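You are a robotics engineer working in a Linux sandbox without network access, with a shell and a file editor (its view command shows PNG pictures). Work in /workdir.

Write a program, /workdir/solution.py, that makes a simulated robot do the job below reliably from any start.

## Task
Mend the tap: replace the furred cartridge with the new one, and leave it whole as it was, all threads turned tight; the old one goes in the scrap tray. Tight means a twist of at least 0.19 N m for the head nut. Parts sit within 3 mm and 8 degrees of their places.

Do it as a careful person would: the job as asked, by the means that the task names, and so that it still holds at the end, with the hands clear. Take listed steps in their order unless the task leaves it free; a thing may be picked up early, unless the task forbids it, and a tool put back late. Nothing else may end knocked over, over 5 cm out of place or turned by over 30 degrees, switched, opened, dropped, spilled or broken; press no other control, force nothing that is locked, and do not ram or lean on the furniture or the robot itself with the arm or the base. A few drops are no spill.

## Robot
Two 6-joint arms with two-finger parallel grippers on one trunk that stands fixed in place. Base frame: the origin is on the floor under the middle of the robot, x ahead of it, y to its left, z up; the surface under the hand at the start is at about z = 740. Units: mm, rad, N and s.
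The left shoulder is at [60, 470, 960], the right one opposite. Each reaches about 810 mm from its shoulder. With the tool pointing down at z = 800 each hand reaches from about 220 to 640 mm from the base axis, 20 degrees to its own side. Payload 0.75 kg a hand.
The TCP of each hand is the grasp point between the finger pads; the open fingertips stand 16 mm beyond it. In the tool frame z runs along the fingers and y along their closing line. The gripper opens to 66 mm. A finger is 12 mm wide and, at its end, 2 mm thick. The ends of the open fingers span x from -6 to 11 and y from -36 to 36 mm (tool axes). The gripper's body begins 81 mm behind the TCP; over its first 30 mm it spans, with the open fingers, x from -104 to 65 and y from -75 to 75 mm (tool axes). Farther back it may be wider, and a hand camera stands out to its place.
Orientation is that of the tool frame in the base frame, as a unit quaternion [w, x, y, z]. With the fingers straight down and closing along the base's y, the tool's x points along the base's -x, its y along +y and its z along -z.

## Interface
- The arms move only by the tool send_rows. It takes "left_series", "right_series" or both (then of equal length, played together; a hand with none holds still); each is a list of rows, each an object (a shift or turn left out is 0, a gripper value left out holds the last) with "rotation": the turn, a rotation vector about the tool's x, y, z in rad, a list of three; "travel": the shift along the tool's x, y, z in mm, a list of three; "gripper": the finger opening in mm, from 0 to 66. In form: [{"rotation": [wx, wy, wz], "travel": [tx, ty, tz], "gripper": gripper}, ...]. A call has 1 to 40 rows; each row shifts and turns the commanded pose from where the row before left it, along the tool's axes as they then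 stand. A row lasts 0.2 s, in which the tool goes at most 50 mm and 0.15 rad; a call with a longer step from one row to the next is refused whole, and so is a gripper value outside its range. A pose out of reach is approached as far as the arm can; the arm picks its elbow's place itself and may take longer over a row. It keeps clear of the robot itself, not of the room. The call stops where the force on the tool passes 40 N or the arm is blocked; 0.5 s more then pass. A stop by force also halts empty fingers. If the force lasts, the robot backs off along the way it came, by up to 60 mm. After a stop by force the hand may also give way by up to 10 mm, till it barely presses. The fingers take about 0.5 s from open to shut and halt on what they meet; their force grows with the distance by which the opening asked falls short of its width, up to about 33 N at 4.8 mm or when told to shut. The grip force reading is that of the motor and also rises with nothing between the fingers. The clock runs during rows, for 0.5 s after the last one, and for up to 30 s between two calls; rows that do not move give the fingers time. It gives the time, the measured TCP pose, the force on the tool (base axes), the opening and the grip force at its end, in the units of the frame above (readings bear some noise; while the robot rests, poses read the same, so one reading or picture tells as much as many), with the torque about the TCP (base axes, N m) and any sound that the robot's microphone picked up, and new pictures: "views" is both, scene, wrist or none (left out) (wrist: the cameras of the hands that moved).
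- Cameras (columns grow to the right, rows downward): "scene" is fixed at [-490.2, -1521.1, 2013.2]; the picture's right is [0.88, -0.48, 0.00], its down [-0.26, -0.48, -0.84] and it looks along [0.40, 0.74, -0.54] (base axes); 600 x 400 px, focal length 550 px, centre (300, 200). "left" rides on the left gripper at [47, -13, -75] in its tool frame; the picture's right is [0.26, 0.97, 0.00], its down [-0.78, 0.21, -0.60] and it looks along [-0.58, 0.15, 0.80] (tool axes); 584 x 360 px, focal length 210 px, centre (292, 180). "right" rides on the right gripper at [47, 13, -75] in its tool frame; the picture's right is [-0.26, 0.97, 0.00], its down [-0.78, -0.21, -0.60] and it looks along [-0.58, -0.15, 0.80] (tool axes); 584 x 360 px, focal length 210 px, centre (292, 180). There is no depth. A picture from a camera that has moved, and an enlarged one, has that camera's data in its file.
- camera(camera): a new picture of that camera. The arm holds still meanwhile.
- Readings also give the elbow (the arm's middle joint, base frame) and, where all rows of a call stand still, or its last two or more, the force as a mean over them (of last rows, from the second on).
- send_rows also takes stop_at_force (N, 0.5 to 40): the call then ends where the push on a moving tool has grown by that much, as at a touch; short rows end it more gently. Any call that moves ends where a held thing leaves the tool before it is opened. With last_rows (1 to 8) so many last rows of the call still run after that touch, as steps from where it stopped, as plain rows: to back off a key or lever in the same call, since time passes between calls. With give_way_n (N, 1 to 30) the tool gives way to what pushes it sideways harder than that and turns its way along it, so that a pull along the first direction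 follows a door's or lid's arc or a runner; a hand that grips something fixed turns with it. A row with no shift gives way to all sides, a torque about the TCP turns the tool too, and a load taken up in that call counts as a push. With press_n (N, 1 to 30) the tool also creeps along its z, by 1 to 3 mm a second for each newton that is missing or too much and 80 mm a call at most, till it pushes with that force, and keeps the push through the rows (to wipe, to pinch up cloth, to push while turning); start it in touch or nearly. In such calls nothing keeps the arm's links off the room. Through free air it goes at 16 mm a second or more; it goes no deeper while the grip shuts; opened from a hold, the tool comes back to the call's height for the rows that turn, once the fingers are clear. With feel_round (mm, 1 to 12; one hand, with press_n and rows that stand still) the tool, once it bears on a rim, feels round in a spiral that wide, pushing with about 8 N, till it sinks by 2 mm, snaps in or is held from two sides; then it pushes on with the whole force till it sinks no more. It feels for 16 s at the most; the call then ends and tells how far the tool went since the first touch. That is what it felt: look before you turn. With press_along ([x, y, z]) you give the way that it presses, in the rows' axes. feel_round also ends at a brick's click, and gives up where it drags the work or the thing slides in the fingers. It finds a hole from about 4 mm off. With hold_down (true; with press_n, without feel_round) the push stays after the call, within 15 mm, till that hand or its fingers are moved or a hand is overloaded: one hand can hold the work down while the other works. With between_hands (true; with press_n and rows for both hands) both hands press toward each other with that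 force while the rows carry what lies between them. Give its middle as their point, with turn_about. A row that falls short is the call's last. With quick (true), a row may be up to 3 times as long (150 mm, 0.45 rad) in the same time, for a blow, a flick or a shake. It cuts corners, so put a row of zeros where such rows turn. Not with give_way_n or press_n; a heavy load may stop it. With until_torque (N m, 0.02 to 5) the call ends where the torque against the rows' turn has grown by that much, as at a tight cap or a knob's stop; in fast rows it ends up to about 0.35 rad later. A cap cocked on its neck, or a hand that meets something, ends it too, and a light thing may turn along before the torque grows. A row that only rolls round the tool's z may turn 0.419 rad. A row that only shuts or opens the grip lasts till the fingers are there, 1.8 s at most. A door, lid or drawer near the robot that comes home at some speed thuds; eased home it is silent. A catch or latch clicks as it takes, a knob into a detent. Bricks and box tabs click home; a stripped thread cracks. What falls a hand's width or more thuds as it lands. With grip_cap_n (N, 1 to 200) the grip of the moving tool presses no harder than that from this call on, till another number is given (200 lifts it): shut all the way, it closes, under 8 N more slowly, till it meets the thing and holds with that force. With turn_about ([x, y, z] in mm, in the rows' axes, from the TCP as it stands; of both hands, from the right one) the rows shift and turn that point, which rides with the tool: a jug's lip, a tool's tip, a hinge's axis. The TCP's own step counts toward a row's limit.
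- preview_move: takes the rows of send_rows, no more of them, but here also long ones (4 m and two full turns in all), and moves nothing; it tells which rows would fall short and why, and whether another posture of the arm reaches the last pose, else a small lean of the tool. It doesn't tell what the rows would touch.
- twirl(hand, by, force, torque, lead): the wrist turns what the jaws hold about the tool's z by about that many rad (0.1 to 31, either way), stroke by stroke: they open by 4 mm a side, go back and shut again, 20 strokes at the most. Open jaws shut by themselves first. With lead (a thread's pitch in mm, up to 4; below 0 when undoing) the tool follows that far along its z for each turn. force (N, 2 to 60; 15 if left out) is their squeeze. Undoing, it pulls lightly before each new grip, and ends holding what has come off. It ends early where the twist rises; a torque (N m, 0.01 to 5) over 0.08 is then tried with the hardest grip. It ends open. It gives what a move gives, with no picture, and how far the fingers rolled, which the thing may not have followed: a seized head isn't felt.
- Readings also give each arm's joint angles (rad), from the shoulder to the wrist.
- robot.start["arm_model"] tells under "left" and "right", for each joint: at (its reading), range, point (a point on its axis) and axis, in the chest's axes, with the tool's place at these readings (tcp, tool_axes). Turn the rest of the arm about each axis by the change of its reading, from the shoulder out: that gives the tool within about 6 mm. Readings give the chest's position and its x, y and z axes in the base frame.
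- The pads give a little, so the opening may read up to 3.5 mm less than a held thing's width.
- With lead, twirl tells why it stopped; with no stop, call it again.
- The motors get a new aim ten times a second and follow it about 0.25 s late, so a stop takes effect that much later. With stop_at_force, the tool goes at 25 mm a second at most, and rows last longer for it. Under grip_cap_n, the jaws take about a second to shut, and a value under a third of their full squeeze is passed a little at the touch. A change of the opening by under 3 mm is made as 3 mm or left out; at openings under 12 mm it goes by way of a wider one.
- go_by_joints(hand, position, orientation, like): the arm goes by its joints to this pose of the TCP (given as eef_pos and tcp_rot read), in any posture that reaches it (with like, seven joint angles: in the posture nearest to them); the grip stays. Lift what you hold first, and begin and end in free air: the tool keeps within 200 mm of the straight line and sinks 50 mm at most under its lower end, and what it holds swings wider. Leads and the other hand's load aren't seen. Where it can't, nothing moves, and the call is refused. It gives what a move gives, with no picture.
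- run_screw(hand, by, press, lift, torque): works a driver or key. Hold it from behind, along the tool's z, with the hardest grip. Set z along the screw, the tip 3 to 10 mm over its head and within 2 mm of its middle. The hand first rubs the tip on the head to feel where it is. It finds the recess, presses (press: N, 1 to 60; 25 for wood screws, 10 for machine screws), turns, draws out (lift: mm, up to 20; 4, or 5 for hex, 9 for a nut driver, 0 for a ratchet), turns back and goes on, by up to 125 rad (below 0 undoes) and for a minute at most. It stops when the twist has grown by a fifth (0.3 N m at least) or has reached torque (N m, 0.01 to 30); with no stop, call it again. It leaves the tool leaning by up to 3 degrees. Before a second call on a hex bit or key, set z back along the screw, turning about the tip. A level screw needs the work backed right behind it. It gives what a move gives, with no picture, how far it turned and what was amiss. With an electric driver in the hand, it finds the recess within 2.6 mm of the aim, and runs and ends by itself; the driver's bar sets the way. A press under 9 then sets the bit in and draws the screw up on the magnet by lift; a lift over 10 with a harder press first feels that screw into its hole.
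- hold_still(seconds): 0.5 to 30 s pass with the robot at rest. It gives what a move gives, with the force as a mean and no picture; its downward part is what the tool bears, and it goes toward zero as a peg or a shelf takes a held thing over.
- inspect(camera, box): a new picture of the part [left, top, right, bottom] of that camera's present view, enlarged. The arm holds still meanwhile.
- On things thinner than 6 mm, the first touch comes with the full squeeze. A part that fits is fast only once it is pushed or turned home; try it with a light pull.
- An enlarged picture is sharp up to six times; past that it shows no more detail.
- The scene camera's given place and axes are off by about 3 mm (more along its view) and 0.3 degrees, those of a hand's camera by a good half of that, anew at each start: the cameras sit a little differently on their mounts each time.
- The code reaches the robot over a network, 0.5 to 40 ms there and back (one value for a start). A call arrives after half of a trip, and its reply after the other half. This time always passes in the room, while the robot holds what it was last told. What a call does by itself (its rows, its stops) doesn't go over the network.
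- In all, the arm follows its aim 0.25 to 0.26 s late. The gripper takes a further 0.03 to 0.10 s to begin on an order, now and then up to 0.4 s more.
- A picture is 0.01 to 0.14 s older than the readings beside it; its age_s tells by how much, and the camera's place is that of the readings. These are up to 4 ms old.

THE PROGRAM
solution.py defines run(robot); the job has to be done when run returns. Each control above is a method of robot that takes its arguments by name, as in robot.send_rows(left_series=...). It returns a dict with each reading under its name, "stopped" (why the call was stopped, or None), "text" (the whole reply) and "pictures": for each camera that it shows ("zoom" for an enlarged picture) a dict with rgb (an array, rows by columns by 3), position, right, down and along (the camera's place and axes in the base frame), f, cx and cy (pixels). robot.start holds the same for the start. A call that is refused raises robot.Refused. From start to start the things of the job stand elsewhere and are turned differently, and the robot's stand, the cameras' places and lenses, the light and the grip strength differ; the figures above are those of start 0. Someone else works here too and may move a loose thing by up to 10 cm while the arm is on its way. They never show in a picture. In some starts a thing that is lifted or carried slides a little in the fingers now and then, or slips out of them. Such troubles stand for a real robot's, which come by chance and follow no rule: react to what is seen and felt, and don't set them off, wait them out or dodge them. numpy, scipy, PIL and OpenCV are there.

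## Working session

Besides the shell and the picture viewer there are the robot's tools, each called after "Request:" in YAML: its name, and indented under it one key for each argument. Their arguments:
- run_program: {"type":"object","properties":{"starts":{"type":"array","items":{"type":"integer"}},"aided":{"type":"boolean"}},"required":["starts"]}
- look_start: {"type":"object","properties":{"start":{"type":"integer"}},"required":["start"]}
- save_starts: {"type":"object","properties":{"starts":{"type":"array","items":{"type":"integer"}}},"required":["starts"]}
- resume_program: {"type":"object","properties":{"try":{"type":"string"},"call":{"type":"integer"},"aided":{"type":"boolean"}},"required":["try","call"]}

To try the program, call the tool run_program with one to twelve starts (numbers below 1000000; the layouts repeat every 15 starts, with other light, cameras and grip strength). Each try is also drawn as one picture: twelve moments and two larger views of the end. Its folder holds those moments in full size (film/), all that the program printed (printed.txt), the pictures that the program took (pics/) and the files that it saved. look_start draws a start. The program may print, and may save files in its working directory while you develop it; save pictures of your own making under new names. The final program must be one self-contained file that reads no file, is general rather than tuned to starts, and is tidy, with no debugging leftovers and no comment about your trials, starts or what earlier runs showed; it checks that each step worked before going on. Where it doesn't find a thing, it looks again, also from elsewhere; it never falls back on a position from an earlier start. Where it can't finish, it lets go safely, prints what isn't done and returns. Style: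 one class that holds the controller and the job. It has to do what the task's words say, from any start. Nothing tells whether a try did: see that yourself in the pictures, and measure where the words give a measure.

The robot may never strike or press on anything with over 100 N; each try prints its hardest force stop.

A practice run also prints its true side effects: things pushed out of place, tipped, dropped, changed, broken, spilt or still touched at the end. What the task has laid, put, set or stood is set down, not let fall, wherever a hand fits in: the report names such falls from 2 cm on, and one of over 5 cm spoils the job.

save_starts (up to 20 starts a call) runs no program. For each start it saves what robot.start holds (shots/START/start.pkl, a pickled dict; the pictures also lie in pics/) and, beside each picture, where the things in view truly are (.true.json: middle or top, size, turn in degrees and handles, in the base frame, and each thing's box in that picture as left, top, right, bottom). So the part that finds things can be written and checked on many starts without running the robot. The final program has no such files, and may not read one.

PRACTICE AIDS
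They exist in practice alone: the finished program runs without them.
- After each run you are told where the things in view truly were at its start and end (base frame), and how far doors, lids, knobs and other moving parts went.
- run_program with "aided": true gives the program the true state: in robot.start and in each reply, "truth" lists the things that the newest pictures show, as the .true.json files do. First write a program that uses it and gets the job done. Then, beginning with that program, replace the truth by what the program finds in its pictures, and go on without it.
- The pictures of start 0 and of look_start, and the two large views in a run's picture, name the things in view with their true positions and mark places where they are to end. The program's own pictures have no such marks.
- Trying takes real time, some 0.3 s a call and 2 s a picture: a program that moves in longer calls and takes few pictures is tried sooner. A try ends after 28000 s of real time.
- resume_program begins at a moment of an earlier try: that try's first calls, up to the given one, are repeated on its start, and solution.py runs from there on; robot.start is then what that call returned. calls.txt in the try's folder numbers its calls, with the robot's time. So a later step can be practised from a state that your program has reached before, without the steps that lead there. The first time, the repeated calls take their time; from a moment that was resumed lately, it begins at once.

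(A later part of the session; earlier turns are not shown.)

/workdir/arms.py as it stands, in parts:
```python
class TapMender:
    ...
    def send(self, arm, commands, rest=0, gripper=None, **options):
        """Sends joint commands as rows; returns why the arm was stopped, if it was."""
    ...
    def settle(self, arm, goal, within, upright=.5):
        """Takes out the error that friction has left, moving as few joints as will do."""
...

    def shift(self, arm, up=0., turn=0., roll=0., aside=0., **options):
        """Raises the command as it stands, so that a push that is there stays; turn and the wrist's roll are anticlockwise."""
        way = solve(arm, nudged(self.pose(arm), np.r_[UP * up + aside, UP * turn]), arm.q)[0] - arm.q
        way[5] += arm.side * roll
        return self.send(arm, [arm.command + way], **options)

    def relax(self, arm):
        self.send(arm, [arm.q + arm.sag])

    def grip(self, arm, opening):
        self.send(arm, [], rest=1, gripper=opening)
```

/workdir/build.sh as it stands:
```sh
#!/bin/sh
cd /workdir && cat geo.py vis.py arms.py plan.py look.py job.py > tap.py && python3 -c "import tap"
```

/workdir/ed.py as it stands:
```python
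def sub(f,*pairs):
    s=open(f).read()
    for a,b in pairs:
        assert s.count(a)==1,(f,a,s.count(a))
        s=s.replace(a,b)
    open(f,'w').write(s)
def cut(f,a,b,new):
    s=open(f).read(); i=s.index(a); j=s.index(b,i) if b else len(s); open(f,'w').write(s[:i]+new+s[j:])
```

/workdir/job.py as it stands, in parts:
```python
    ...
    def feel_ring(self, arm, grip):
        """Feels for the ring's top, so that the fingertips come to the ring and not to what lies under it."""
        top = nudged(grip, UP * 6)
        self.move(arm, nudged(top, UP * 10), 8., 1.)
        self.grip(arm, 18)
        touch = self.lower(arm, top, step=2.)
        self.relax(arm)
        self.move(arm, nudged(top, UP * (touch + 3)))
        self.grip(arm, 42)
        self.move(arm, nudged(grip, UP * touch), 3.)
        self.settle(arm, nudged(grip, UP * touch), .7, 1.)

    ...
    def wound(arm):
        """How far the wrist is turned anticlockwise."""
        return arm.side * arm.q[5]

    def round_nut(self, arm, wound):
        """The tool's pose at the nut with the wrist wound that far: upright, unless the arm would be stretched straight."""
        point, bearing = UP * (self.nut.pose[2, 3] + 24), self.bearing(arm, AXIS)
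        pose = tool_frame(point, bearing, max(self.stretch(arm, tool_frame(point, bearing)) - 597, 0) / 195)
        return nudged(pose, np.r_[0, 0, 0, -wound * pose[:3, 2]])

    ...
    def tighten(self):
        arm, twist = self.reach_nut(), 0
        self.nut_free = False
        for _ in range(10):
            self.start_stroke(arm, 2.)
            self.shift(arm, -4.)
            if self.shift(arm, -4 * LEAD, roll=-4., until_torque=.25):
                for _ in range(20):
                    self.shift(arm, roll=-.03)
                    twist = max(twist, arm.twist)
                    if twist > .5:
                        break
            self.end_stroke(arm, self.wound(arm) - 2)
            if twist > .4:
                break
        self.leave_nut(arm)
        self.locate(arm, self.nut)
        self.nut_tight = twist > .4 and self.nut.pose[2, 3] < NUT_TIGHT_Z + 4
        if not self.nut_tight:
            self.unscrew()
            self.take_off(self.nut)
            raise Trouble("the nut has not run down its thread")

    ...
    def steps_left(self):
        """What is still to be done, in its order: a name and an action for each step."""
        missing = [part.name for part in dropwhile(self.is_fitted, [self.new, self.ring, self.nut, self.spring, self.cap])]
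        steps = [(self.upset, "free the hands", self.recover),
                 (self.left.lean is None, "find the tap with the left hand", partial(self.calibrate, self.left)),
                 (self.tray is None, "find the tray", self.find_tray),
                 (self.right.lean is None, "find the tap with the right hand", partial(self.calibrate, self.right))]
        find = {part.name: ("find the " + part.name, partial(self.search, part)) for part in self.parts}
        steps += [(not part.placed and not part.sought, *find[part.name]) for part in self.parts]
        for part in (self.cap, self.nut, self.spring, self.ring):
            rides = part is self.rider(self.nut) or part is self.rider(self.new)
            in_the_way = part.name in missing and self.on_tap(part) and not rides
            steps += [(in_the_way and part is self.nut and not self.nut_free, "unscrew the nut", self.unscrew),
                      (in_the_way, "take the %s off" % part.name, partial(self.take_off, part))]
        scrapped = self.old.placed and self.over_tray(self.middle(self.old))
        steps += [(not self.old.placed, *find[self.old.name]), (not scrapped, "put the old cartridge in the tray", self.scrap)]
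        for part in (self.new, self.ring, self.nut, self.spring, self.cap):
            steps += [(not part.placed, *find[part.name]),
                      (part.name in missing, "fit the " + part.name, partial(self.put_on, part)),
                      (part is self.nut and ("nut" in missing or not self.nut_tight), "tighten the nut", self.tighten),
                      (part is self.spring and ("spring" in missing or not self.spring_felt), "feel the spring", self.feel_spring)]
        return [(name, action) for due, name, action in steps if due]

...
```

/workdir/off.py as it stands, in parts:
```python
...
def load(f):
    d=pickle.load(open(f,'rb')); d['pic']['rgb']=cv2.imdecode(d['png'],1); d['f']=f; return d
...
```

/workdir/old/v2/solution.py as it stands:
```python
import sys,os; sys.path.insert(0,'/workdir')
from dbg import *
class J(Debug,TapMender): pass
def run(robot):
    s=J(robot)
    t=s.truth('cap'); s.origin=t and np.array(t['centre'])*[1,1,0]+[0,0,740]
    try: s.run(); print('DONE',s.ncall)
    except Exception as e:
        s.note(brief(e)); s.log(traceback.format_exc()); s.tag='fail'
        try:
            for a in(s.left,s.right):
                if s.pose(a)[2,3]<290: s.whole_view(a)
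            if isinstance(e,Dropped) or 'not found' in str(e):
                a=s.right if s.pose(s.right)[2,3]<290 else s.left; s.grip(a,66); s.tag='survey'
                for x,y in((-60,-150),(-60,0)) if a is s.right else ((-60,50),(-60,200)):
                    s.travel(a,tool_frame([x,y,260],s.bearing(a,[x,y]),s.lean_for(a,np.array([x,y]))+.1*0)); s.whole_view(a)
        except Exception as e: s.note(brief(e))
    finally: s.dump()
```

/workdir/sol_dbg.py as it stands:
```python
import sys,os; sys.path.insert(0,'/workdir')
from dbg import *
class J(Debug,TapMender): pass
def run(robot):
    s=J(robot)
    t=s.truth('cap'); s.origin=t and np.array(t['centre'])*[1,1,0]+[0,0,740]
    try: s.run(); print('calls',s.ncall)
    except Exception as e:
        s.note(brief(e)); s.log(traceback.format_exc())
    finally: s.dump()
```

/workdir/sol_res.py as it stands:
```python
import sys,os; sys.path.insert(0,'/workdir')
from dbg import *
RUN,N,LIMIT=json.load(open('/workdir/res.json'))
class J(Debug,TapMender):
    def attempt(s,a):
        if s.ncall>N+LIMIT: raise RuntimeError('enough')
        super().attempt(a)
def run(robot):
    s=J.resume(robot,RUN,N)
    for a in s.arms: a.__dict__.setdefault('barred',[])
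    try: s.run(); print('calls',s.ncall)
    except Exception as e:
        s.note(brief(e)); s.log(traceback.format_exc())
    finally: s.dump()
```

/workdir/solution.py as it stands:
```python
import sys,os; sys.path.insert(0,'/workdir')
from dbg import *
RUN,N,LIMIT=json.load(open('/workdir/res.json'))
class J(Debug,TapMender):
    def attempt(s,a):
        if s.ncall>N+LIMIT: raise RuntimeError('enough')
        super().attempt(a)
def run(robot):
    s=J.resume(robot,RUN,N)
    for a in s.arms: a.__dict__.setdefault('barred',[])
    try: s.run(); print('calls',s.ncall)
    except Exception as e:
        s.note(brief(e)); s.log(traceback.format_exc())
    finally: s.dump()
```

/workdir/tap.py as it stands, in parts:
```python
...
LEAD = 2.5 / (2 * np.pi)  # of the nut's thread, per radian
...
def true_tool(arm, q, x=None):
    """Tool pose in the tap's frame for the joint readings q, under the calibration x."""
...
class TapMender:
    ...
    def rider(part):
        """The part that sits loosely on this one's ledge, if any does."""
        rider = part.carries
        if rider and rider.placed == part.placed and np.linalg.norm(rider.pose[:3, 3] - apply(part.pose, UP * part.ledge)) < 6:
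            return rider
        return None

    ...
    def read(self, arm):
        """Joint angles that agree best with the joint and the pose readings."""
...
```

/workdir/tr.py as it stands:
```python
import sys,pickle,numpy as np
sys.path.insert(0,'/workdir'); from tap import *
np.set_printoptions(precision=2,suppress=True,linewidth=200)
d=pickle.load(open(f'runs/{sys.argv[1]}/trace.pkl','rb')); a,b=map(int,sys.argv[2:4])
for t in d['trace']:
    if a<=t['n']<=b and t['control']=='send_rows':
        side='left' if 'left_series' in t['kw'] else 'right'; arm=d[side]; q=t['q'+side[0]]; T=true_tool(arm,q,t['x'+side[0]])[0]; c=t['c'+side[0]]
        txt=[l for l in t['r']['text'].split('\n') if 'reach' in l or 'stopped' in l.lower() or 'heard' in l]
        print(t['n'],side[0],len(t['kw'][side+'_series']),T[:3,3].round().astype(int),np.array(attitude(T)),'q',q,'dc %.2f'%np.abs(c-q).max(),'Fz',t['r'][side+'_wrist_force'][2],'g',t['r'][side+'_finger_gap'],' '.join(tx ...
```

```bash
cd /workdir; awk '{n=substr($1,2)+0} n>=697 && n<=770' runs/044_start171/log.txt | grep "^#" | grep -v "find_\|sight\|   w=" | cut -c1-220; python3 tr.py 044_start171 726 758 200
```

```text
#697 t=1063 stroke r p=[  0.1   0.4 139.9] Fz=0.0 Tz=0.08 gap=41.2 q=[0.84, 0.99, 0.56, -0.02, 1.63, 1.96]
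#708 t=1079 stroke r p=[ -0.6   1.9 137.7] Fz=0.1 Tz=0.14 gap=41.2 q=[0.84, 0.98, 0.59, -0.02, 1.6, 1.99]
#716 t=1093 stroke r p=[ -0.6   0.9 139. ] Fz=2.3 Tz=0.15 gap=43.2 q=[0.84, 0.96, 0.62, -0.03, 1.58, 1.96]
#728 STOP stopped in row 16 (right hand): the torque grew by the amount asked; the commanded pose is
#740 STOP stopped in row 1 (right hand): the held thing left the tool; the commanded pose is now the
#748 t=1127 stroke r p=[-21.1  23.7 139.5] Fz=1.2 Tz=0.08 gap=0.0 q=[0.88, 0.99, 0.57, 0.0, 1.6, 1.92]
#751 STOP stopped in row 15 (right hand): the force on the tool passed its limit at 64 N (the readin
#754 at_nut r=1.00 step=[-0.7 -0.5  0.9] [ 0.  1. -0.] at [ -1.  -0. 129.] ax [ 0. -0. 10.]
#754 ==== search spring t=1136
726 r 1 [  1   0 138] [ 2.79 -0.01] q [ 0.83  0.99  0.57 -0.02  1.61 -2.  ] dc 0.02 Fz 0.0 g 42.2 
727 r 1 [  2   0 138] [ 2.79 -0.01] q [ 0.83  0.99  0.56 -0.02  1.61 -2.  ] dc 0.01 Fz 0.6 g 42.2 
728 r 17 [ -6   4 135] [-0.54  0.  ] q [ 0.85  1.    0.57 -0.01  1.62  1.34] dc 0.65 Fz 0.5 g 40.9 stopped in row 16 (right hand): the torque grew by the amount asked; the commanded pose is now the measured one
729 r 1 [ -6   4 135] [-0.54  0.  ] q [ 0.85  0.99  0.58 -0.02  1.61  1.35] dc 0.02 Fz 0.1 g 40.6 
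730 r 1 [ -8   5 135] [-0.57 -0.  ] q [ 0.85  0.99  0.58 -0.01  1.61  1.38] dc 0.02 Fz 0.9 g 39.3 
731 r 1 [ -8   6 136] [-0.6 -0. ] q [ 0.85  0.99  0.58 -0.01  1.61  1.41] dc 0.02 Fz -0.2 g 38.9 
732 r 1 [ -8   7 136] [-0.63 -0.  ] q [ 0.85  0.99  0.58 -0.01  1.61  1.44] dc 0.03 Fz 0.3 g 38.9 
733 r 1 [ -8   7 135] [-0.66 -0.  ] q [ 0.85  0.99  0.58 -0.01  1.61  1.47] dc 0.02 Fz -0.3 g 38.3 
734 r 1 [ -9   8 136] [-0.68 -0.01] q [ 0.85  0.99  0.58 -0.01  1.61  1.5 ] dc 0.03 Fz -0.4 g 37.6 
735 r 1 [-10   9 136] [-0.71 -0.01] q [ 0.85  1.    0.57 -0.01  1.62  1.53] dc 0.03 Fz 5.1 g 37.3 
736 r 1 [-10  10 136] [-0.73 -0.01] q [ 0.85  0.99  0.58 -0.01  1.61  1.55] dc 0.03 Fz -0.3 g 37.0 
737 r 1 [-10  11 136] [-0.76 -0.01] q [ 0.86  0.99  0.57 -0.01  1.61  1.58] dc 0.03 Fz 0.3 g 36.6 
738 r 1 [-11  11 136] [-0.79 -0.01] q [ 0.86  0.99  0.57 -0.01  1.61  1.61] dc 0.03 Fz 0.1 g 36.3 
739 r 1 [-12  13 136] [-0.82 -0.01] q [ 0.86  0.99  0.57 -0.01  1.61  1.64] dc 0.03 Fz -0.3 g 34.6 
740 r 1 [-20  23 139] [-0.84 -0.02] q [0.88 0.99 0.57 0.   1.6  1.68] dc 0.03 Fz -1.2 g 0.0 stopped in row 1 (right hand): the held thing left the tool; the commanded pose is now the measured one
741 r 1 [-21  23 139] [-0.87 -0.02] q [0.88 0.99 0.57 0.   1.6  1.7 ] dc 0.01 Fz -0.4 g 0.0 
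742 r 1 [-21  23 140] [-0.89 -0.03] q [0.88 0.99 0.56 0.01 1.6  1.73] dc 0.01 Fz -1.9 g 0.0 
743 r 1 [-21  23 140] [-0.92 -0.03] q [0.88 0.99 0.56 0.   1.6  1.76] dc 0.01 Fz -0.9 g 0.0 
744 r 1 [-21  24 140] [-0.95 -0.03] q [0.88 0.99 0.56 0.   1.6  1.79] dc 0.01 Fz 0.1 g 0.0 
745 r 1 [-21  23 140] [-0.98 -0.03] q [0.88 0.99 0.57 0.01 1.6  1.82] dc 0.01 Fz 2.1 g 0.0 
746 r 1 [-20  24 139] [-1.01 -0.03] q [0.88 0.99 0.57 0.   1.6  1.85] dc 0.01 Fz 1.8 g 0.0 
747 r 1 [-21  24 139] [-1.04 -0.03] q [0.88 0.99 0.57 0.   1.6  1.88] dc 0.01 Fz 1.0 g 0.0 
748 r 1 [-21  24 140] [-1.08 -0.03] q [0.88 0.99 0.57 0.   1.6  1.92] dc 0.00 Fz 1.2 g 0.0 
749 r 1 [-22  23 140] [-1.08 -0.03] q [0.88 0.99 0.56 0.01 1.61 1.92] dc 0.01 Fz -2.7 g 0.0 
750 r 1 [-22  24 145] [-1.07 -0.03] q [0.88 1.   0.54 0.01 1.62 1.91] dc 0.01 Fz 0.4 g 60.1 
751 r 15 [-47   9 142] [ 0.72 -0.1 ] q [0.89 0.97 0.6  0.02 1.72 0.14] dc 0.14 Fz 1.4 g 60.1 stopped in row 15 (right hand): the force on the tool passed its limit at 64 N (the readings are from after the stop); the commanded pose is now the measured one
752 r 13 [  1   2 208] [0.83 0.21] q [ 0.83  0.75  0.81 -0.    1.43 -0.04] dc 0.03 Fz 0.9 g 60.1 
755 r 2 [  0   3 230] [0.83 0.21] q [ 0.83  0.75  0.73  0.    1.5  -0.04] dc 0.03 Fz -3.1 g 60.1 
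756 r 12 [ -94 -202  255] [0.93 0.02] q [ 0.65  0.07  1.71  0.    1.39 -0.33] dc 0.03 Fz 0.1 g 60.1 
757 r 1 [ -95 -203  254] [0.93 0.02] q [ 0.65  0.07  1.71 -0.    1.4  -0.33] dc 0.02 Fz 0.4 g 66.0 
```

```bash
cd /workdir; cat > _t.py <<'E'
import sys,pickle,glob,re,numpy as np
from tap import *
for r in sorted(sum([glob.glob('runs/'+a+'*') for a in sys.argv[1:]],[])):
    try: d=pickle.load(open(r+'/trace.pkl','rb'))
    except Exception: continue
    L=open(r+'/log.txt').read().split('\n'); i=[k for k,l in enumerate(L) if '==== tighten' in l]
    if not i: continue
    n0=int(L[i[0]].split()[0][1:]); on=False; out=[]
    for t in d['trace']:
        if t['n']>n0 and t['control']=='send_rows':
            side='left' if 'left_series' in t['kw'] else 'right'; T=true_tool(d[side],t['q'+side[0]],t['x'+side[0]])[0]
            if 'torque grew' in (t['r']['stopped'] or ''): on=True; out.append('//')
            if on and t['r'][side+'_finger_gap']>50: on=False
            if on: e=T[:3,:3].T@(T[:3,3]*[1,1,0]); out.append(f"{t['r'][side+'_torque'][2]*100:.0f}({e[0]:.0f},{t['r'][side+'_finger_gap']:.0f})"); q=t['q'+side[0]][2]; s=side[0]
    print(r[5:],s,'%.2f'%q,' '.join(out))
E
python3 _t.py 039 042 043 044
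```

```text
039_start117 r 1.09 // -46(-0,41) 13(-1,41) 66(-0,41) -42(-1,41)
039_start118 r 0.72 // -29(2,41) 50(2,41) 69(3,42) -15(3,41)
039_start119 r 1.02 // -41(1,41) 20(1,41) 74(2,41) -28(2,41)
039_start120 r 1.33 // -38(3,41) 30(3,41) 63(3,41) -16(3,41)
039_start121 r 0.63 // -44(2,41) 46(2,41) 47(2,41) 45(2,41) 51(2,41) -25(2,41)
039_start122 l 0.81 // -43(-0,41) 15(-0,41) 45(-0,41) 81(-0,41) -47(-0,41)
039_start123 l 0.77 // -43(1,41) 12(1,41) 45(1,41) 45(1,41) 48(1,41) 57(1,41) -46(1,41)
039_start124 r 0.97 // -44(-1,41) 10(-1,41) 51(-1,41) -38(-1,41)
039_start125 r 1.04 // -46(-1,41) 19(-1,41) 48(-1,41) 45(-1,41) 61(-1,41) -38(-1,41)
039_start128 r 1.29 // -47(-0,41) 20(-0,41) 44(-0,41) 48(-0,41) 57(-0,42) -27(-0,41)
042_start126 r 0.54 // -40(-0,41) 20(-0,41) 45(-0,41) 45(-0,41) 61(0,41) -48(0,41)
042_start127 r 1.05 // -45(-1,43) 17(-1,43) 49(-1,43) 60(-1,43) -32(-1,43)
042_start129 l 1.15 // -41(-2,41) 14(-2,41) 45(-2,41) 43(-2,41) 61(-2,41) -19(-2,41)
042_start130 r 1.04 // -31(4,42) 31(4,42) 61(4,42) -29(4,42)
042_start131 r 1.03 // -43(-1,41) 9(-1,41) 47(-1,41) 45(-1,41) 68(-1,41) -36(-1,41)
042_start132 r 1.09 // -48(-0,41) 23(0,41) 45(-0,41) 66(0,41) -34(-0,41)
042_start133 r 0.77 // -48(2,42) 46(1,41) 75(2,41) -11(2,41)
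042_start134 r 1.02 // -22(0,42) 40(0,42) 80(1,42) -12(1,42)
042_start136 r 0.64 // -25(3,42) 57(3,41) -2(3,41)
042_start141 r 0.61 // -44(2,41) 45(2,41) 48(2,41) 54(2,41) -30(2,41)
042_start156 r 0.58 // -40(3,42) 35(3,41) 52(3,42) -32(3,41)
043_start181 r 0.69 // -47(1,41) 19(1,41) 45(1,41) 50(1,41) 48(1,41) 64(2,41) -28(2,41)
043_start182 l 0.82 // -41(1,42) 19(1,41) 59(1,41) -40(1,42)
043_start183 l 0.77 // -44(0,41) 11(0,41) 44(0,41) 76(0,41) -32(0,41)
043_start184 r 0.97 // -46(3,42) 14(3,42) 28(3,42) 22(4,42) 32(4,42) 30(4,41) 41(5,41) 41(4,41) 50(4,41) 47(4,41) 46(5,41) 55(5,41) -41(5,41)
043_start185 r 1.02 // -30(6,42) 47(6,41) 38(6,41) 11(7,41) 35(8,40) 35(8,40) 41(9,40) 47(9,39) 36(10,39) 47(11,39) 55(11,39) -10(11,39)
043_start186 r 0.60 // -41(1,42) 20(1,41) 47(1,41) 73(1,41) -32(1,41)
043_start187 r 1.04 // -48(0,41) 15(0,41) 50(0,41) 45(0,41) 47(0,41) 47(0,41) 87(1,41) -41(1,41)
043_start188 r 1.30 // -44(-1,41) 20(-1,41) 41(-1,41) 53(-1,41) -39(-1,41)
043_start189 l 1.18 // -34(-2,42) 33(-2,41) 87(-2,41) -22(-2,41)
043_start190 r 1.02 // -46(0,41) 18(0,41) 47(0,41) 44(0,41) 62(0,41) -44(0,41)
043_start191 r 1.03 // -48(0,41) 21(0,41) 77(0,41) -40(0,41)
044_start171 r 0.56 // -22(8,41) 20(8,41) 13(9,39) 11(10,39) 19(10,39) 25(11,38) 25(12,38) 26(13,37) 42(14,37) 37(15,37) 37(15,36) 42(18,35) -8(31,0) 12(31,0) 9(31,0) 9(31,0) 5(31,0) 9(31,0) 6(31,0) 9(31,0) 8(31,0) -7(31,0)
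```

```bash
cd /workdir; cat > _t.py <<'E'
import sys,pickle,glob,re,numpy as np
from tap import *
for r in sorted(sum([glob.glob('runs/'+a+'*') for a in sys.argv[1:]],[])):
    try: d=pickle.load(open(r+'/trace.pkl','rb'))
    except Exception: continue
    out=[]; prev=None
    for t in d['trace']:
        if t['control']!='send_rows': continue
        side='left' if 'left_series' in t['kw'] else 'right'; T=true_tool(d[side],t['q'+side[0]],t['x'+side[0]])[0]; q=t['q'+side[0]]
        if 'until_torque' in t['kw'] and abs(q[5]-prev[1][5])>2:
            P=prev[0]; A=np.zeros((4,3)); A[:2,:2]=A[2:,:2]=np.eye(2); A[:2,2]=P[:2,0]; A[2:,2]=T[:2,0]; b=np.r_[P[:2,3],T[:2,3]]
            s=np.linalg.lstsq(A,b,rcond=None)[0]; und=(q[5]-prev[1][5])*d[side].side>0
            out.append(f"{'u' if und else 't'}({s[0]:.0f},{s[1]:.0f}|{s[2]:.1f})")
        prev=T,q
    print(r[11:],' '.join(out))
E
python3 _t.py 042 043 044
```

```text
art126 u(1,1|-2.7) u(1,0|1.6) u(0,1|0.8) u(1,0|-0.5) u(1,1|-0.3) t(0,1|-0.3) t(1,1|-0.8) t(0,1|-0.6) t(1,1|-0.4) t(-0,1|-0.6)
art127 u(-0,0|2.1) u(-0,0|-0.8) u(-0,-0|0.4) u(0,-0|0.1) u(-0,-0|0.3) t(-0,-0|0.6) t(-0,-0|0.1) t(-1,0|1.6) t(-0,0|2.5) t(1,-0|-0.9)
art129 u(-0,-0|0.9) u(-1,-1|-0.1) u(-0,-0|0.2) u(-1,-1|1.0) u(-1,-0|2.0) t(-1,-0|0.5) t(0,0|1.1) t(-0,-0|-0.9) t(-1,-0|-0.9) t(-0,-0|-1.4)
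art130 u(-0,1|-1.5) u(0,1|-2.2) u(0,1|-0.3) u(-0,1|-1.2) u(-0,0|-1.0) t(0,0|0.4) t(0,0|-0.0) t(-0,0|-1.0) t(0,-0|-1.0) t(-2,1|1.6)
art131 u(-0,0|-0.8) u(-0,0|-1.0) u(-0,-0|0.4) u(-0,0|-0.3) u(-0,0|-1.3) t(-0,-0|0.5) t(0,-0|-0.4) t(-0,-0|0.6) t(0,-0|0.7) t(0,-0|-0.3)
art132 u(-0,0|1.9) u(-0,-0|0.1) u(-0,-0|-1.2) u(-0,-0|-0.5) u(-0,-0|-0.4) t(0,-0|-0.6) t(0,-0|-0.7) t(-0,-0|0.1) t(0,-0|-0.3) t(-0,-0|-0.1)
art133 u(-1,1|3.3) u(-0,1|-1.0) u(-1,1|-1.8) u(-0,1|-1.2) u(0,1|-0.7) t(-0,1|0.8) t(-0,0|-0.7) t(-0,0|-0.5) t(-1,1|1.4) t(-0,0|1.1)
art134 u(-0,0|1.8) u(-0,0|0.2) u(0,0|-0.2) u(-0,0|-0.5) u(-0,0|0.5) t(0,0|-0.3) t(0,0|-0.0) t(-0,1|1.0) t(0,0|-0.1) t(-0,0|-0.0)
art136 u(-0,1|3.5) u(-0,0|0.0) u(-0,1|-0.0) u(-0,1|1.9) u(0,0|-1.2) t(0,1|1.7) t(1,-0|3.2) t(-1,1|2.8) t(0,0|-0.1) t(-1,1|1.0)
art141 u(1,1|1.7) u(1,1|-1.1) u(1,1|-1.3) u(1,1|-1.2) u(0,1|-0.9) t(0,0|-1.1) t(0,1|-1.8) t(-0,1|0.2) t(-0,1|-1.3) t(-1,1|-0.0)
art156 u(0,1|-2.8) u(-0,2|-3.8) u(0,1|-0.1) u(1,1|-1.5) u(0,1|-0.2) t(0,1|-0.1) t(-0,1|1.2) t(0,1|-0.9) t(0,1|-0.0) t(-2,1|0.8)
art171 u(0,1|1.2) u(1,0|0.8) u(2,0|2.6) u(-0,1|1.9) u(1,-1|2.3)
art180 u(0,-0|1.7) u(0,-0|1.3) u(0,-0|-0.1) u(0,-0|-0.4) u(0,-1|-0.1)
art181 u(-0,0|-5.8) u(-0,0|-1.1) u(-0,0|-0.1) u(-0,0|-1.3) u(-0,0|-0.6) t(0,1|2.0) t(-0,0|-0.4) t(-0,0|1.3) t(-0,0|1.1) t(-1,1|0.0)
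art182 u(-0,0|1.4) u(0,0|1.7) u(-1,-1|1.3) u(-0,0|-0.1) u(-0,0|2.0) t(0,0|-0.2) t(0,-0|-1.2) t(0,-0|-0.8) t(-0,-0|0.7) t(-0,-0|1.3)
art183 u(-0,-0|0.5) u(-1,-0|3.2) u(-0,-0|1.3) u(-0,-0|0.5) u(-0,0|1.5) t(0,-1|-1.3) t(1,0|0.6) t(-0,-0|-0.2) t(-0,-0|-0.6) t(-0,-0|0.3)
art184 u(-1,0|-0.1) u(-1,1|-1.0) u(-0,0|-1.2) u(-1,0|-1.1) u(-0,0|-0.7) t(-0,0|0.8) t(-0,0|0.4) t(-0,0|0.1) t(-1,0|0.5) t(-1,0|1.7)
art185 u(-0,-0|1.0) u(-0,0|-0.5) u(-0,-0|0.8) u(-0,0|-1.3) u(0,-0|0.5) t(-0,-0|0.8) t(-0,-0|1.7) t(-0,-0|1.0) t(-0,-1|0.6) t(-2,0|3.5)
art186 u(0,1|3.6) u(1,1|-0.6) u(1,1|0.1) u(1,1|-1.6) u(0,1|-0.8) t(0,1|0.6) t(-0,1|1.1) t(-0,1|0.1) t(-0,1|0.5) t(-0,1|0.6)
art187 u(-0,0|2.0) u(-0,0|-0.3) u(-0,0|-0.7) u(-0,0|-0.1) u(-0,0|0.3) t(-0,0|0.1) t(-0,0|0.1) t(-0,0|-0.9) t(-0,0|0.0) t(-0,0|0.1)
art188 u(-0,0|1.5) u(-0,0|-1.0) u(-0,0|-1.3) u(-0,0|-1.2) u(-0,0|-0.3) t(-0,0|0.1) t(0,-0|-0.5) t(0,0|0.4) t(-0,-0|0.7) t(0,-0|-0.8)
art189 u(-0,-0|-0.5) u(-1,-1|1.1) u(-1,-1|0.6) u(-1,-0|1.1) u(-1,-1|0.3) t(0,-0|-1.6) t(-0,-1|-1.1) t(-0,-0|-0.6) t(-0,-0|0.3) t(-1,-1|-0.8)
art190 u(-0,0|-1.1) u(0,0|0.4) u(-0,0|-0.2) u(-0,0|-0.4) u(-0,1|0.2) t(-0,0|1.6) t(-0,0|0.2) t(-0,0|0.5) t(-0,1|-0.2) t(-0,0|-0.3)
art191 u(-0,0|1.4) u(-0,0|-0.9) u(-0,0|-1.0) u(-0,0|-1.5) u(0,0|-0.7) t(0,0|0.0) t(-0,0|0.4) t(-0,0|-0.9) t(-0,0|-0.1) t(-0,0|-0.1)
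art171 t(-0,0|1.7) t(-0,0|-0.1) t(-0,1|1.0) t(-0,-0|1.1) t(-3,2|4.4)
```

```bash
cd /workdir; python3 - <<'E'
from ed import *
sub('arms.py',("""    def shift(self, arm, up=0., turn=0., roll=0., aside=0., **options):""","""    def shift(self, arm, up=0., turn=0., roll=0., aside=0., rows=1, **options):"""),
("""        return self.send(arm, [arm.command + way], **options)""","""        return self.send(arm, np.linspace(arm.command, arm.command + way, rows + 1)[1:], **options)"""))
sub('job.py',("""            if self.shift(arm, -4 * LEAD, roll=-4., until_torque=.25):
                for _ in range(20):
                    self.shift(arm, roll=-.03)
                    twist = max(twist, arm.twist)
                    if twist > .5:
                        break
""","""            if self.shift(arm, -4 * LEAD, roll=-4., rows=40, until_torque=.25):
                gap = arm.gap
                for _ in range(20):
                    self.shift(arm, roll=-.03)
                    twist = max(twist, arm.twist)
                    if twist > .5 or arm.gap < gap - 1.5:  # the latter shows that the pads creep off the nut
                        break
"""),
("""        self.relax(arm)
        self.grip(arm, 60)
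""","""        self.relax(arm)
        self.grip(arm, 60)
        self.settle(arm, self.round_nut(arm, self.wound(arm)), 4.)
"""))
E
./build.sh; echo '["043_start180",478,400]' > res.json; cp sol_res.py solution.py
```

```text
(no output)
```

Request:
resume_program:
  try: "043_start180"
  call: 478
  aided: true

```text
start 180: the program ran to its end; ended at 1411 s after 403 calls; force stops 0; side effects: none; picture: runs/045_start180/film.png
truly, at the start (base frame, mm): new cartridge middle [446.0, -225.0, 789.0], turned -90.0 degrees; head nut middle [396.0, -90.0, 871.0], turned -90.0 degrees; push cap middle [396.0, -90.0, 904.0], turned -90.0 degrees; scrap top [393.0, 121.0, 744.0], turned -94.0 degrees; scrap tray middle [393.0, 121.0, 755.0], turned -94.0 degrees; leaflet middle [591.0, -19.0, 873.0], turned -88.0 degrees
truly, at the end (base frame, mm): new cartridge middle [288.0, -5.0, 785.0], turned 107.0 degrees; thrust ring middle [288.0, -5.0, 791.0], turned 91.0 degrees; return spring middle [286.0, -225.0, 786.0], turned -43.0 degrees; head nut middle [286.0, -225.0, 761.0], turned -44.0 degrees; push cap middle [324.0, -302.0, 758.0], turned -113.0 degrees; furred cartridge middle [392.0, 123.0, 789.0], turned -123.0 degrees; scrap top [393.0, 121.0, 744.0], turned -94.0 degrees; scrap tray middle [393.0, 121.0, 755.0], turned -94.0 degrees; leaflet middle [591.0, -19.0, 873.0], turned -88.0 degrees; blue tube middle [270.0, -510.0, 743.0]; blue connector middle [398.0, -474.0, 748.0], turned -90.0 degrees; blue connector middle [398.0, -546.0, 748.0], turned -90.0 degrees; pink connector middle [398.0, -604.0, 748.0], turned -90.0 degrees
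#495 FOUND rin [-87. 153.  15.] [4. 9. 1.] (array([-87., 153.,  16.]), 84)
#697 new cartridge is not to be seen | search
#718 FOUND new [-90. 148.  17.] [4. 9. 1.] (array([-90., 148.,  16.]), 84)
#751 new cartridge lay too close to other things | put_on>fetch>take>drag_clear
#774 FOUND new [-117.  138.   17.] [4. 9. 1.] (array([-116.,  139.,   16.]), 84)
#860 held_new r=0.64 step=[-0.3 -0.1  0.2] [-0. -0.  0.] at [-111.   85.   75.] ax [ 0. -0. 10.]
#876 at_new r=0.00 step=[0.3 3.7 0.2] [ 0.  0. -0.] at [-108.   84.   41.] ax [ 0. -0. 10.]
#876 new cartridge is not where it was | put_on>fetch>set_aside>set_down>visit
#881 RuntimeError: enough in run
```

```bash
cd /workdir; python3 - <<'E'
from ed import *
sub('job.py',("""        steps += [(not part.placed and not part.sought, *find[part.name]) for part in self.parts]
""","""        riders = [rider.name for rider in map(self.rider, self.parts) if rider]
        steps += [(not (part.placed or part.sought or part.name in riders), *find[part.name]) for part in self.parts]
"""))
E
./build.sh; echo '["043_start180",479,400]' > res.json
```

```text
(no output)
```

Request:
resume_program:
  try: "043_start180"
  call: 479
  aided: true

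```text
start 180: the program ran to its end; ended at 1305 s after 377 calls; force stops 0; side effects: none; picture: runs/046_start180/film.png
truly, at the start (base frame, mm): new cartridge middle [446.0, -225.0, 789.0], turned -90.0 degrees; head nut middle [396.0, -90.0, 871.0], turned -90.0 degrees; push cap middle [396.0, -90.0, 904.0], turned -90.0 degrees; scrap top [393.0, 121.0, 744.0], turned -94.0 degrees; scrap tray middle [393.0, 121.0, 755.0], turned -94.0 degrees; leaflet middle [591.0, -19.0, 873.0], turned -88.0 degrees
truly, at the end (base frame, mm): new cartridge middle [396.0, -90.0, 871.0], turned 83.0 degrees; thrust ring middle [396.0, -90.0, 877.0], turned 53.0 degrees; head nut middle [396.0, -90.0, 871.0], turned -17.0 degrees; push cap middle [396.0, -90.0, 904.0], turned -97.0 degrees; furred cartridge middle [392.0, 123.0, 789.0], turned -122.0 degrees; scrap top [393.0, 121.0, 744.0], turned -93.0 degrees; blue tube middle [270.0, -510.0, 743.0]; blue connector middle [398.0, -474.0, 748.0], turned -90.0 degrees; scrap tray middle [393.0, 121.0, 755.0], turned -93.0 degrees; blue connector middle [398.0, -546.0, 748.0], turned -90.0 degrees; pink connector middle [398.0, -604.0, 748.0], turned -90.0 degrees
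#502 new cartridge lay too close to other things | put_on>fetch>take>drag_clear
#525 FOUND new [-122.  142.   17.] [4. 9. 1.] (array([-121.,  142.,   16.]), 84)
The tap is mended.
calls 856
```

```bash
cd /workdir; cp sol_dbg.py solution.py; rm -rf runs/*/pics
```

```text
(no output)
```

Request:
run_program:
  starts: [192,193,194,195,196,197,198,199,200,201,202,203]
  aided: true

```text
start 192: the program ran to its end; ended at 712 s after 534 calls; force stops 0; side effects: none; picture: runs/047_start192/film.png
truly, at the start (base frame, mm): new cartridge middle [496.0, -225.0, 789.0], turned -90.0 degrees; head nut middle [446.0, -90.0, 871.0], turned -90.0 degrees; push cap middle [446.0, -90.0, 904.0], turned -90.0 degrees; scrap top [498.0, 114.0, 744.0], turned -70.0 degrees; blue connector middle [448.0, -474.0, 748.0], turned -90.0 degrees; scrap tray middle [498.0, 114.0, 755.0], turned -70.0 degrees; leaflet middle [702.0, -87.0, 873.0], turned -88.0 degrees; blue tube middle [320.0, -510.0, 743.0]
truly, at the end (base frame, mm): head nut middle [446.0, -90.0, 871.0], turned -68.0 degrees; push cap middle [446.0, -90.0, 904.0], turned -93.0 degrees; furred cartridge middle [496.0, 115.0, 789.0], turned -116.0 degrees; scrap top [499.0, 113.0, 744.0], turned -70.0 degrees; blue tube middle [320.0, -510.0, 743.0]; blue connector middle [448.0, -474.0, 748.0], turned -90.0 degrees; blue connector middle [448.0, -546.0, 748.0], turned -90.0 degrees; scrap tray middle [499.0, 113.0, 755.0], turned -70.0 degrees; pink connector middle [448.0, -604.0, 748.0], turned -90.0 degrees
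The tap is mended.
calls 534

start 193: the program ran to its end; ended at 728 s after 570 calls; force stops 0; side effects: none; picture: runs/047_start193/film.png
truly, at the start (base frame, mm): new cartridge middle [496.0, -175.0, 789.0], turned -90.0 degrees; head nut middle [446.0, -40.0, 871.0], turned -90.0 degrees; push cap middle [446.0, -40.0, 904.0], turned -90.0 degrees; scrap top [424.0, 118.0, 744.0], turned -88.0 degrees; scrap tray middle [424.0, 118.0, 755.0], turned -88.0 degrees
truly, at the end (base frame, mm): head nut middle [446.0, -40.0, 871.0], turned -93.0 degrees; push cap middle [446.0, -40.0, 904.0], turned -96.0 degrees; furred cartridge middle [420.0, 119.0, 789.0], turned -92.0 degrees; scrap top [424.0, 118.0, 744.0], turned -88.0 degrees; blue tube middle [320.0, -460.0, 743.0]; blue connector middle [448.0, -424.0, 748.0], turned -90.0 degrees; blue connector middle [448.0, -496.0, 748.0], turned -90.0 degrees; scrap tray middle [424.0, 118.0, 755.0], turned -88.0 degrees; pink connector middle [448.0, -554.0, 748.0], turned -90.0 degrees
The tap is mended.
calls 570

start 194: the program ran to its end; ended at 692 s after 509 calls; force stops 0; side effects: none; picture: runs/047_start194/film.png
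truly, at the start (base frame, mm): new cartridge middle [496.0, -225.0, 789.0], turned -90.0 degrees; head nut middle [446.0, -90.0, 871.0], turned -90.0 degrees; push cap middle [446.0, -90.0, 904.0], turned -90.0 degrees; scrap top [388.0, 96.0, 744.0], turned -60.0 degrees; scrap tray middle [388.0, 96.0, 755.0], turned -60.0 degrees; leaflet middle [674.0, -120.0, 873.0], turned -91.0 degrees; blue connector middle [448.0, -474.0, 748.0], turned -90.0 degrees; blue tube middle [320.0, -510.0, 743.0]
truly, at the end (base frame, mm): return spring middle [446.0, -89.0, 896.0], turned -40.0 degrees; head nut middle [446.0, -90.0, 871.0], turned -40.0 degrees; push cap middle [446.0, -90.0, 904.0], turned -91.0 degrees; furred cartridge middle [390.0, 96.0, 789.0], turned -127.0 degrees; scrap top [388.0, 96.0, 744.0], turned -60.0 degrees; blue tube middle [320.0, -510.0, 743.0]; blue connector middle [448.0, -474.0, 748.0], turned -90.0 degrees; scrap tray middle [388.0, 96.0, 755.0], turned -60.0 degrees; blue connector middle [448.0, -546.0, 748.0], turned -90.0 degrees; pink connector middle [448.0, -604.0, 748.0], turned -90.0 degrees
#249 held_old r=0.97 step=[ 9.7  0.  12.8] [-0. -0.  0.] at [  1.  -0. 172.] ax [-0. -0. 10.]
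#249 slide old 16
The tap is mended.
calls 509

start 195: the program ran to its end; ended at 721 s after 517 calls; force stops 0; side effects: none; picture: runs/047_start195/film.png
truly, at the start (base frame, mm): new cartridge middle [446.0, -225.0, 789.0], turned -90.0 degrees; head nut middle [396.0, -90.0, 871.0], turned -90.0 degrees; push cap middle [396.0, -90.0, 904.0], turned -90.0 degrees; scrap top [392.0, 121.0, 744.0], turned -94.0 degrees; scrap tray middle [392.0, 121.0, 755.0], turned -94.0 degrees; blue connector middle [398.0, -474.0, 748.0], turned -90.0 degrees; leaflet middle [591.0, -19.0, 873.0], turned -88.0 degrees; blue tube middle [270.0, -510.0, 743.0]; blue connector middle [398.0, -546.0, 748.0], turned -90.0 degrees
truly, at the end (base frame, mm): head nut middle [396.0, -90.0, 871.0], turned 30.0 degrees; push cap middle [396.0, -90.0, 904.0], turned -93.0 degrees; furred cartridge middle [395.0, 118.0, 789.0], turned -121.0 degrees; scrap top [393.0, 121.0, 744.0], turned -94.0 degrees; blue tube middle [270.0, -510.0, 743.0]; blue connector middle [398.0, -474.0, 748.0], turned -90.0 degrees; scrap tray middle [393.0, 121.0, 755.0], turned -94.0 degrees; blue connector middle [398.0, -546.0, 748.0], turned -90.0 degrees; pink connector middle [398.0, -604.0, 748.0], turned -90.0 degrees
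The tap is mended.
calls 517

start 196: the program ran to its end; ended at 697 s after 527 calls; force stops 0; side effects: none; picture: runs/047_start196/film.png
truly, at the start (base frame, mm): new cartridge middle [496.0, -175.0, 789.0], turned -90.0 degrees; head nut middle [446.0, -40.0, 871.0], turned -90.0 degrees; push cap middle [446.0, -40.0, 904.0], turned -90.0 degrees; scrap top [401.0, 134.0, 744.0], turned -57.0 degrees; scrap tray middle [401.0, 134.0, 755.0], turned -57.0 degrees; leaflet middle [690.0, -10.0, 873.0], turned -84.0 degrees
truly, at the end (base frame, mm): head nut middle [446.0, -40.0, 871.0], turned -51.0 degrees; push cap middle [446.0, -40.0, 904.0], turned -95.0 degrees; furred cartridge middle [404.0, 133.0, 789.0], turned -109.0 degrees; scrap top [401.0, 134.0, 744.0], turned -57.0 degrees; blue tube middle [320.0, -460.0, 743.0]; blue connector middle [448.0, -424.0, 748.0], turned -90.0 degrees; scrap tray middle [401.0, 134.0, 755.0], turned -57.0 degrees; blue connector middle [448.0, -496.0, 748.0], turned -90.0 degrees; pink connector middle [448.0, -554.0, 748.0], turned -90.0 degrees
#268 held_old r=0.96 step=[-6.  -0.6 -8.9] [-0. -2.  0.] at [  0.  -2. 191.] ax [-0.  0. 10.]
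The tap is mended.
calls 527

start 197: the program ran to its end; ended at 737 s after 547 calls; force stops 0; side effects: none; picture: runs/047_start197/film.png
truly, at the start (base frame, mm): new cartridge middle [446.0, -125.0, 789.0], turned -90.0 degrees; head nut middle [396.0, 10.0, 871.0], turned -90.0 degrees; push cap middle [396.0, 10.0, 904.0], turned -90.0 degrees; scrap top [358.0, 209.0, 744.0], turned -87.0 degrees; scrap tray middle [358.0, 209.0, 755.0], turned -87.0 degrees; leaflet middle [624.0, 89.0, 873.0], turned -86.0 degrees
truly, at the end (base frame, mm): return spring middle [394.0, 11.0, 896.0], turned -91.0 degrees; head nut middle [396.0, 10.0, 871.0], turned -89.0 degrees; push cap middle [396.0, 10.0, 904.0], turned -104.0 degrees; furred cartridge middle [360.0, 206.0, 789.0], turned -78.0 degrees; scrap top [358.0, 209.0, 744.0], turned -87.0 degrees; blue tube middle [270.0, -410.0, 743.0]; scrap tray middle [358.0, 209.0, 755.0], turned -87.0 degrees; blue connector middle [398.0, -374.0, 748.0], turned -90.0 degrees; blue connector middle [398.0, -446.0, 748.0], turned -90.0 degrees; pink connector middle [398.0, -504.0, 748.0], turned -90.0 degrees
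The tap is mended.
calls 547

start 198: the program ran to its end; ended at 789 s after 584 calls; force stops 0; side effects: none; picture: runs/047_start198/film.png
truly, at the start (base frame, mm): new cartridge middle [446.0, -125.0, 789.0], turned -90.0 degrees; head nut middle [396.0, 10.0, 871.0], turned -90.0 degrees; push cap middle [396.0, 10.0, 904.0], turned -90.0 degrees; scrap top [345.0, 162.0, 744.0], turned -90.0 degrees; scrap tray middle [345.0, 162.0, 755.0], turned -90.0 degrees; leaflet middle [661.0, 43.0, 873.0], turned -102.0 degrees
truly, at the end (base frame, mm): head nut middle [396.0, 10.0, 871.0], turned -36.0 degrees; push cap middle [396.0, 10.0, 904.0], turned -89.0 degrees; furred cartridge middle [344.0, 163.0, 789.0], turned -84.0 degrees; scrap top [345.0, 162.0, 744.0], turned -90.0 degrees; blue tube middle [270.0, -410.0, 743.0]; blue connector middle [398.0, -374.0, 748.0], turned -90.0 degrees; scrap tray middle [345.0, 162.0, 755.0], turned -90.0 degrees; blue connector middle [398.0, -446.0, 748.0], turned -90.0 degrees; pink connector middle [398.0, -504.0, 748.0], turned -90.0 degrees
#500 slide cap 18
#500 cap has slid in the fingers | put_on
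The tap is mended.
calls 584

start 199: the program ran to its end; ended at 696 s after 512 calls; force stops 0; side effects: none; picture: runs/047_start199/film.png
truly, at the start (base frame, mm): new cartridge middle [446.0, -175.0, 789.0], turned -90.0 degrees; head nut middle [396.0, -40.0, 871.0], turned -90.0 degrees; push cap middle [396.0, -40.0, 904.0], turned -90.0 degrees; scrap top [414.0, 162.0, 744.0], turned -109.0 degrees; scrap tray middle [414.0, 162.0, 755.0], turned -109.0 degrees; leaflet middle [619.0, -127.0, 873.0], turned -88.0 degrees
truly, at the end (base frame, mm): head nut middle [396.0, -40.0, 872.0], turned -105.0 degrees; push cap middle [396.0, -40.0, 904.0], turned -92.0 degrees; furred cartridge middle [415.0, 160.0, 789.0], turned -76.0 degrees; scrap top [414.0, 162.0, 744.0], turned -109.0 degrees; blue tube middle [270.0, -460.0, 743.0]; blue connector middle [398.0, -424.0, 748.0], turned -90.0 degrees; scrap tray middle [414.0, 162.0, 755.0], turned -109.0 degrees; blue connector middle [398.0, -496.0, 748.0], turned -90.0 degrees; pink connector middle [398.0, -554.0, 748.0], turned -90.0 degrees
#255 held_old r=1.10 step=[ 5.8 -0.6 19.3] [ 0. -1. -0.] at [ -0.  -0. 168.] ax [-0.  0. 10.]
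#255 slide old 20
The tap is mended.
calls 512

start 200: the program ran to its end; ended at 672 s after 504 calls; force stops 0; side effects: none; picture: runs/047_start200/film.png
truly, at the start (base frame, mm): new cartridge middle [446.0, -175.0, 789.0], turned -90.0 degrees; head nut middle [396.0, -40.0, 871.0], turned -90.0 degrees; push cap middle [396.0, -40.0, 904.0], turned -90.0 degrees; scrap top [377.0, 161.0, 744.0], turned -114.0 degrees; scrap tray middle [377.0, 161.0, 755.0], turned -114.0 degrees; leaflet middle [651.0, -150.0, 873.0], turned -108.0 degrees; blue connector middle [398.0, -424.0, 748.0], turned -90.0 degrees; blue tube middle [270.0, -460.0, 743.0]
truly, at the end (base frame, mm): return spring middle [396.0, -38.0, 896.0], turned -16.0 degrees; head nut middle [396.0, -40.0, 871.0], turned -10.0 degrees; push cap middle [396.0, -40.0, 904.0], turned -48.0 degrees; furred cartridge middle [377.0, 158.0, 789.0], turned -93.0 degrees; scrap top [377.0, 161.0, 744.0], turned -114.0 degrees; blue tube middle [270.0, -460.0, 743.0]; blue connector middle [398.0, -424.0, 748.0], turned -90.0 degrees; scrap tray middle [377.0, 161.0, 755.0], turned -114.0 degrees; blue connector middle [398.0, -496.0, 748.0], turned -90.0 degrees; pink connector middle [398.0, -554.0, 748.0], turned -90.0 degrees
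The tap is mended.
calls 504

start 201: the program ran to its end; ended at 681 s after 528 calls; force stops 0; side effects: none; picture: runs/047_start201/film.png
truly, at the start (base frame, mm): new cartridge middle [496.0, -175.0, 789.0], turned -90.0 degrees; head nut middle [446.0, -40.0, 871.0], turned -90.0 degrees; push cap middle [446.0, -40.0, 904.0], turned -90.0 degrees; scrap top [481.0, 167.0, 744.0], turned -98.0 degrees; scrap tray middle [481.0, 167.0, 755.0], turned -98.0 degrees; blue connector middle [448.0, -424.0, 748.0], turned -90.0 degrees; leaflet middle [705.0, -52.0, 873.0], turned -89.0 degrees
truly, at the end (base frame, mm): head nut middle [446.0, -40.0, 871.0], turned -110.0 degrees; push cap middle [446.0, -40.0, 904.0], turned -95.0 degrees; furred cartridge middle [484.0, 165.0, 789.0], turned -86.0 degrees; scrap top [482.0, 166.0, 744.0], turned -98.0 degrees; blue tube middle [320.0, -460.0, 743.0]; blue connector middle [448.0, -424.0, 748.0], turned -90.0 degrees; blue connector middle [448.0, -496.0, 748.0], turned -90.0 degrees; scrap tray middle [482.0, 166.0, 755.0], turned -98.0 degrees; pink connector middle [448.0, -554.0, 748.0], turned -90.0 degrees
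The tap is mended.
calls 528

start 202: the program ran to its end; ended at 699 s after 507 calls; force stops 0; side effects: none; picture: runs/047_start202/film.png
truly, at the start (base frame, mm): new cartridge middle [496.0, -225.0, 789.0], turned -90.0 degrees; head nut middle [446.0, -90.0, 871.0], turned -90.0 degrees; push cap middle [446.0, -90.0, 904.0], turned -90.0 degrees; scrap top [445.0, 129.0, 744.0], turned -94.0 degrees; scrap tray middle [445.0, 129.0, 755.0], turned -94.0 degrees
truly, at the end (base frame, mm): head nut middle [446.0, -90.0, 871.0], turned -28.0 degrees; push cap middle [446.0, -90.0, 904.0], turned -99.0 degrees; furred cartridge middle [448.0, 124.0, 789.0], turned -118.0 degrees; scrap top [445.0, 129.0, 744.0], turned -94.0 degrees; blue tube middle [320.0, -510.0, 743.0]; blue connector middle [448.0, -474.0, 748.0], turned -90.0 degrees; scrap tray middle [445.0, 129.0, 755.0], turned -94.0 degrees; blue connector middle [448.0, -546.0, 748.0], turned -90.0 degrees; pink connector middle [448.0, -604.0, 748.0], turned -90.0 degrees
The tap is mended.
calls 507

start 203: the program ran to its end; ended at 694 s after 506 calls; force stops 0; side effects: none; picture: runs/047_start203/film.png
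truly, at the start (base frame, mm): new cartridge middle [446.0, -225.0, 789.0], turned -90.0 degrees; head nut middle [396.0, -90.0, 871.0], turned -90.0 degrees; push cap middle [396.0, -90.0, 904.0], turned -90.0 degrees; scrap top [399.0, 80.0, 744.0], turned -96.0 degrees; scrap tray middle [399.0, 80.0, 755.0], turned -96.0 degrees; leaflet middle [600.0, -177.0, 873.0], turned -88.0 degrees; blue connector middle [398.0, -474.0, 748.0], turned -90.0 degrees; blue connector middle [398.0, -546.0, 748.0], turned -90.0 degrees; blue tube middle [270.0, -510.0, 743.0]; pink connector middle [398.0, -604.0, 748.0], turned -90.0 degrees
truly, at the end (base frame, mm): head nut middle [396.0, -90.0, 871.0], turned 13.0 degrees; push cap middle [396.0, -90.0, 904.0], turned -95.0 degrees; furred cartridge middle [394.0, 80.0, 789.0], turned -109.0 degrees; scrap top [400.0, 79.0, 744.0], turned -96.0 degrees; blue tube middle [270.0, -510.0, 743.0]; blue connector middle [398.0, -474.0, 748.0], turned -90.0 degrees; blue connector middle [398.0, -546.0, 748.0], turned -90.0 degrees; scrap tray middle [400.0, 79.0, 755.0], turned -96.0 degrees; leaflet middle [600.0, -177.0, 873.0], turned -88.0 degrees; pink connector middle [398.0, -604.0, 748.0], turned -90.0 degrees
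The tap is mended.
calls 506
```

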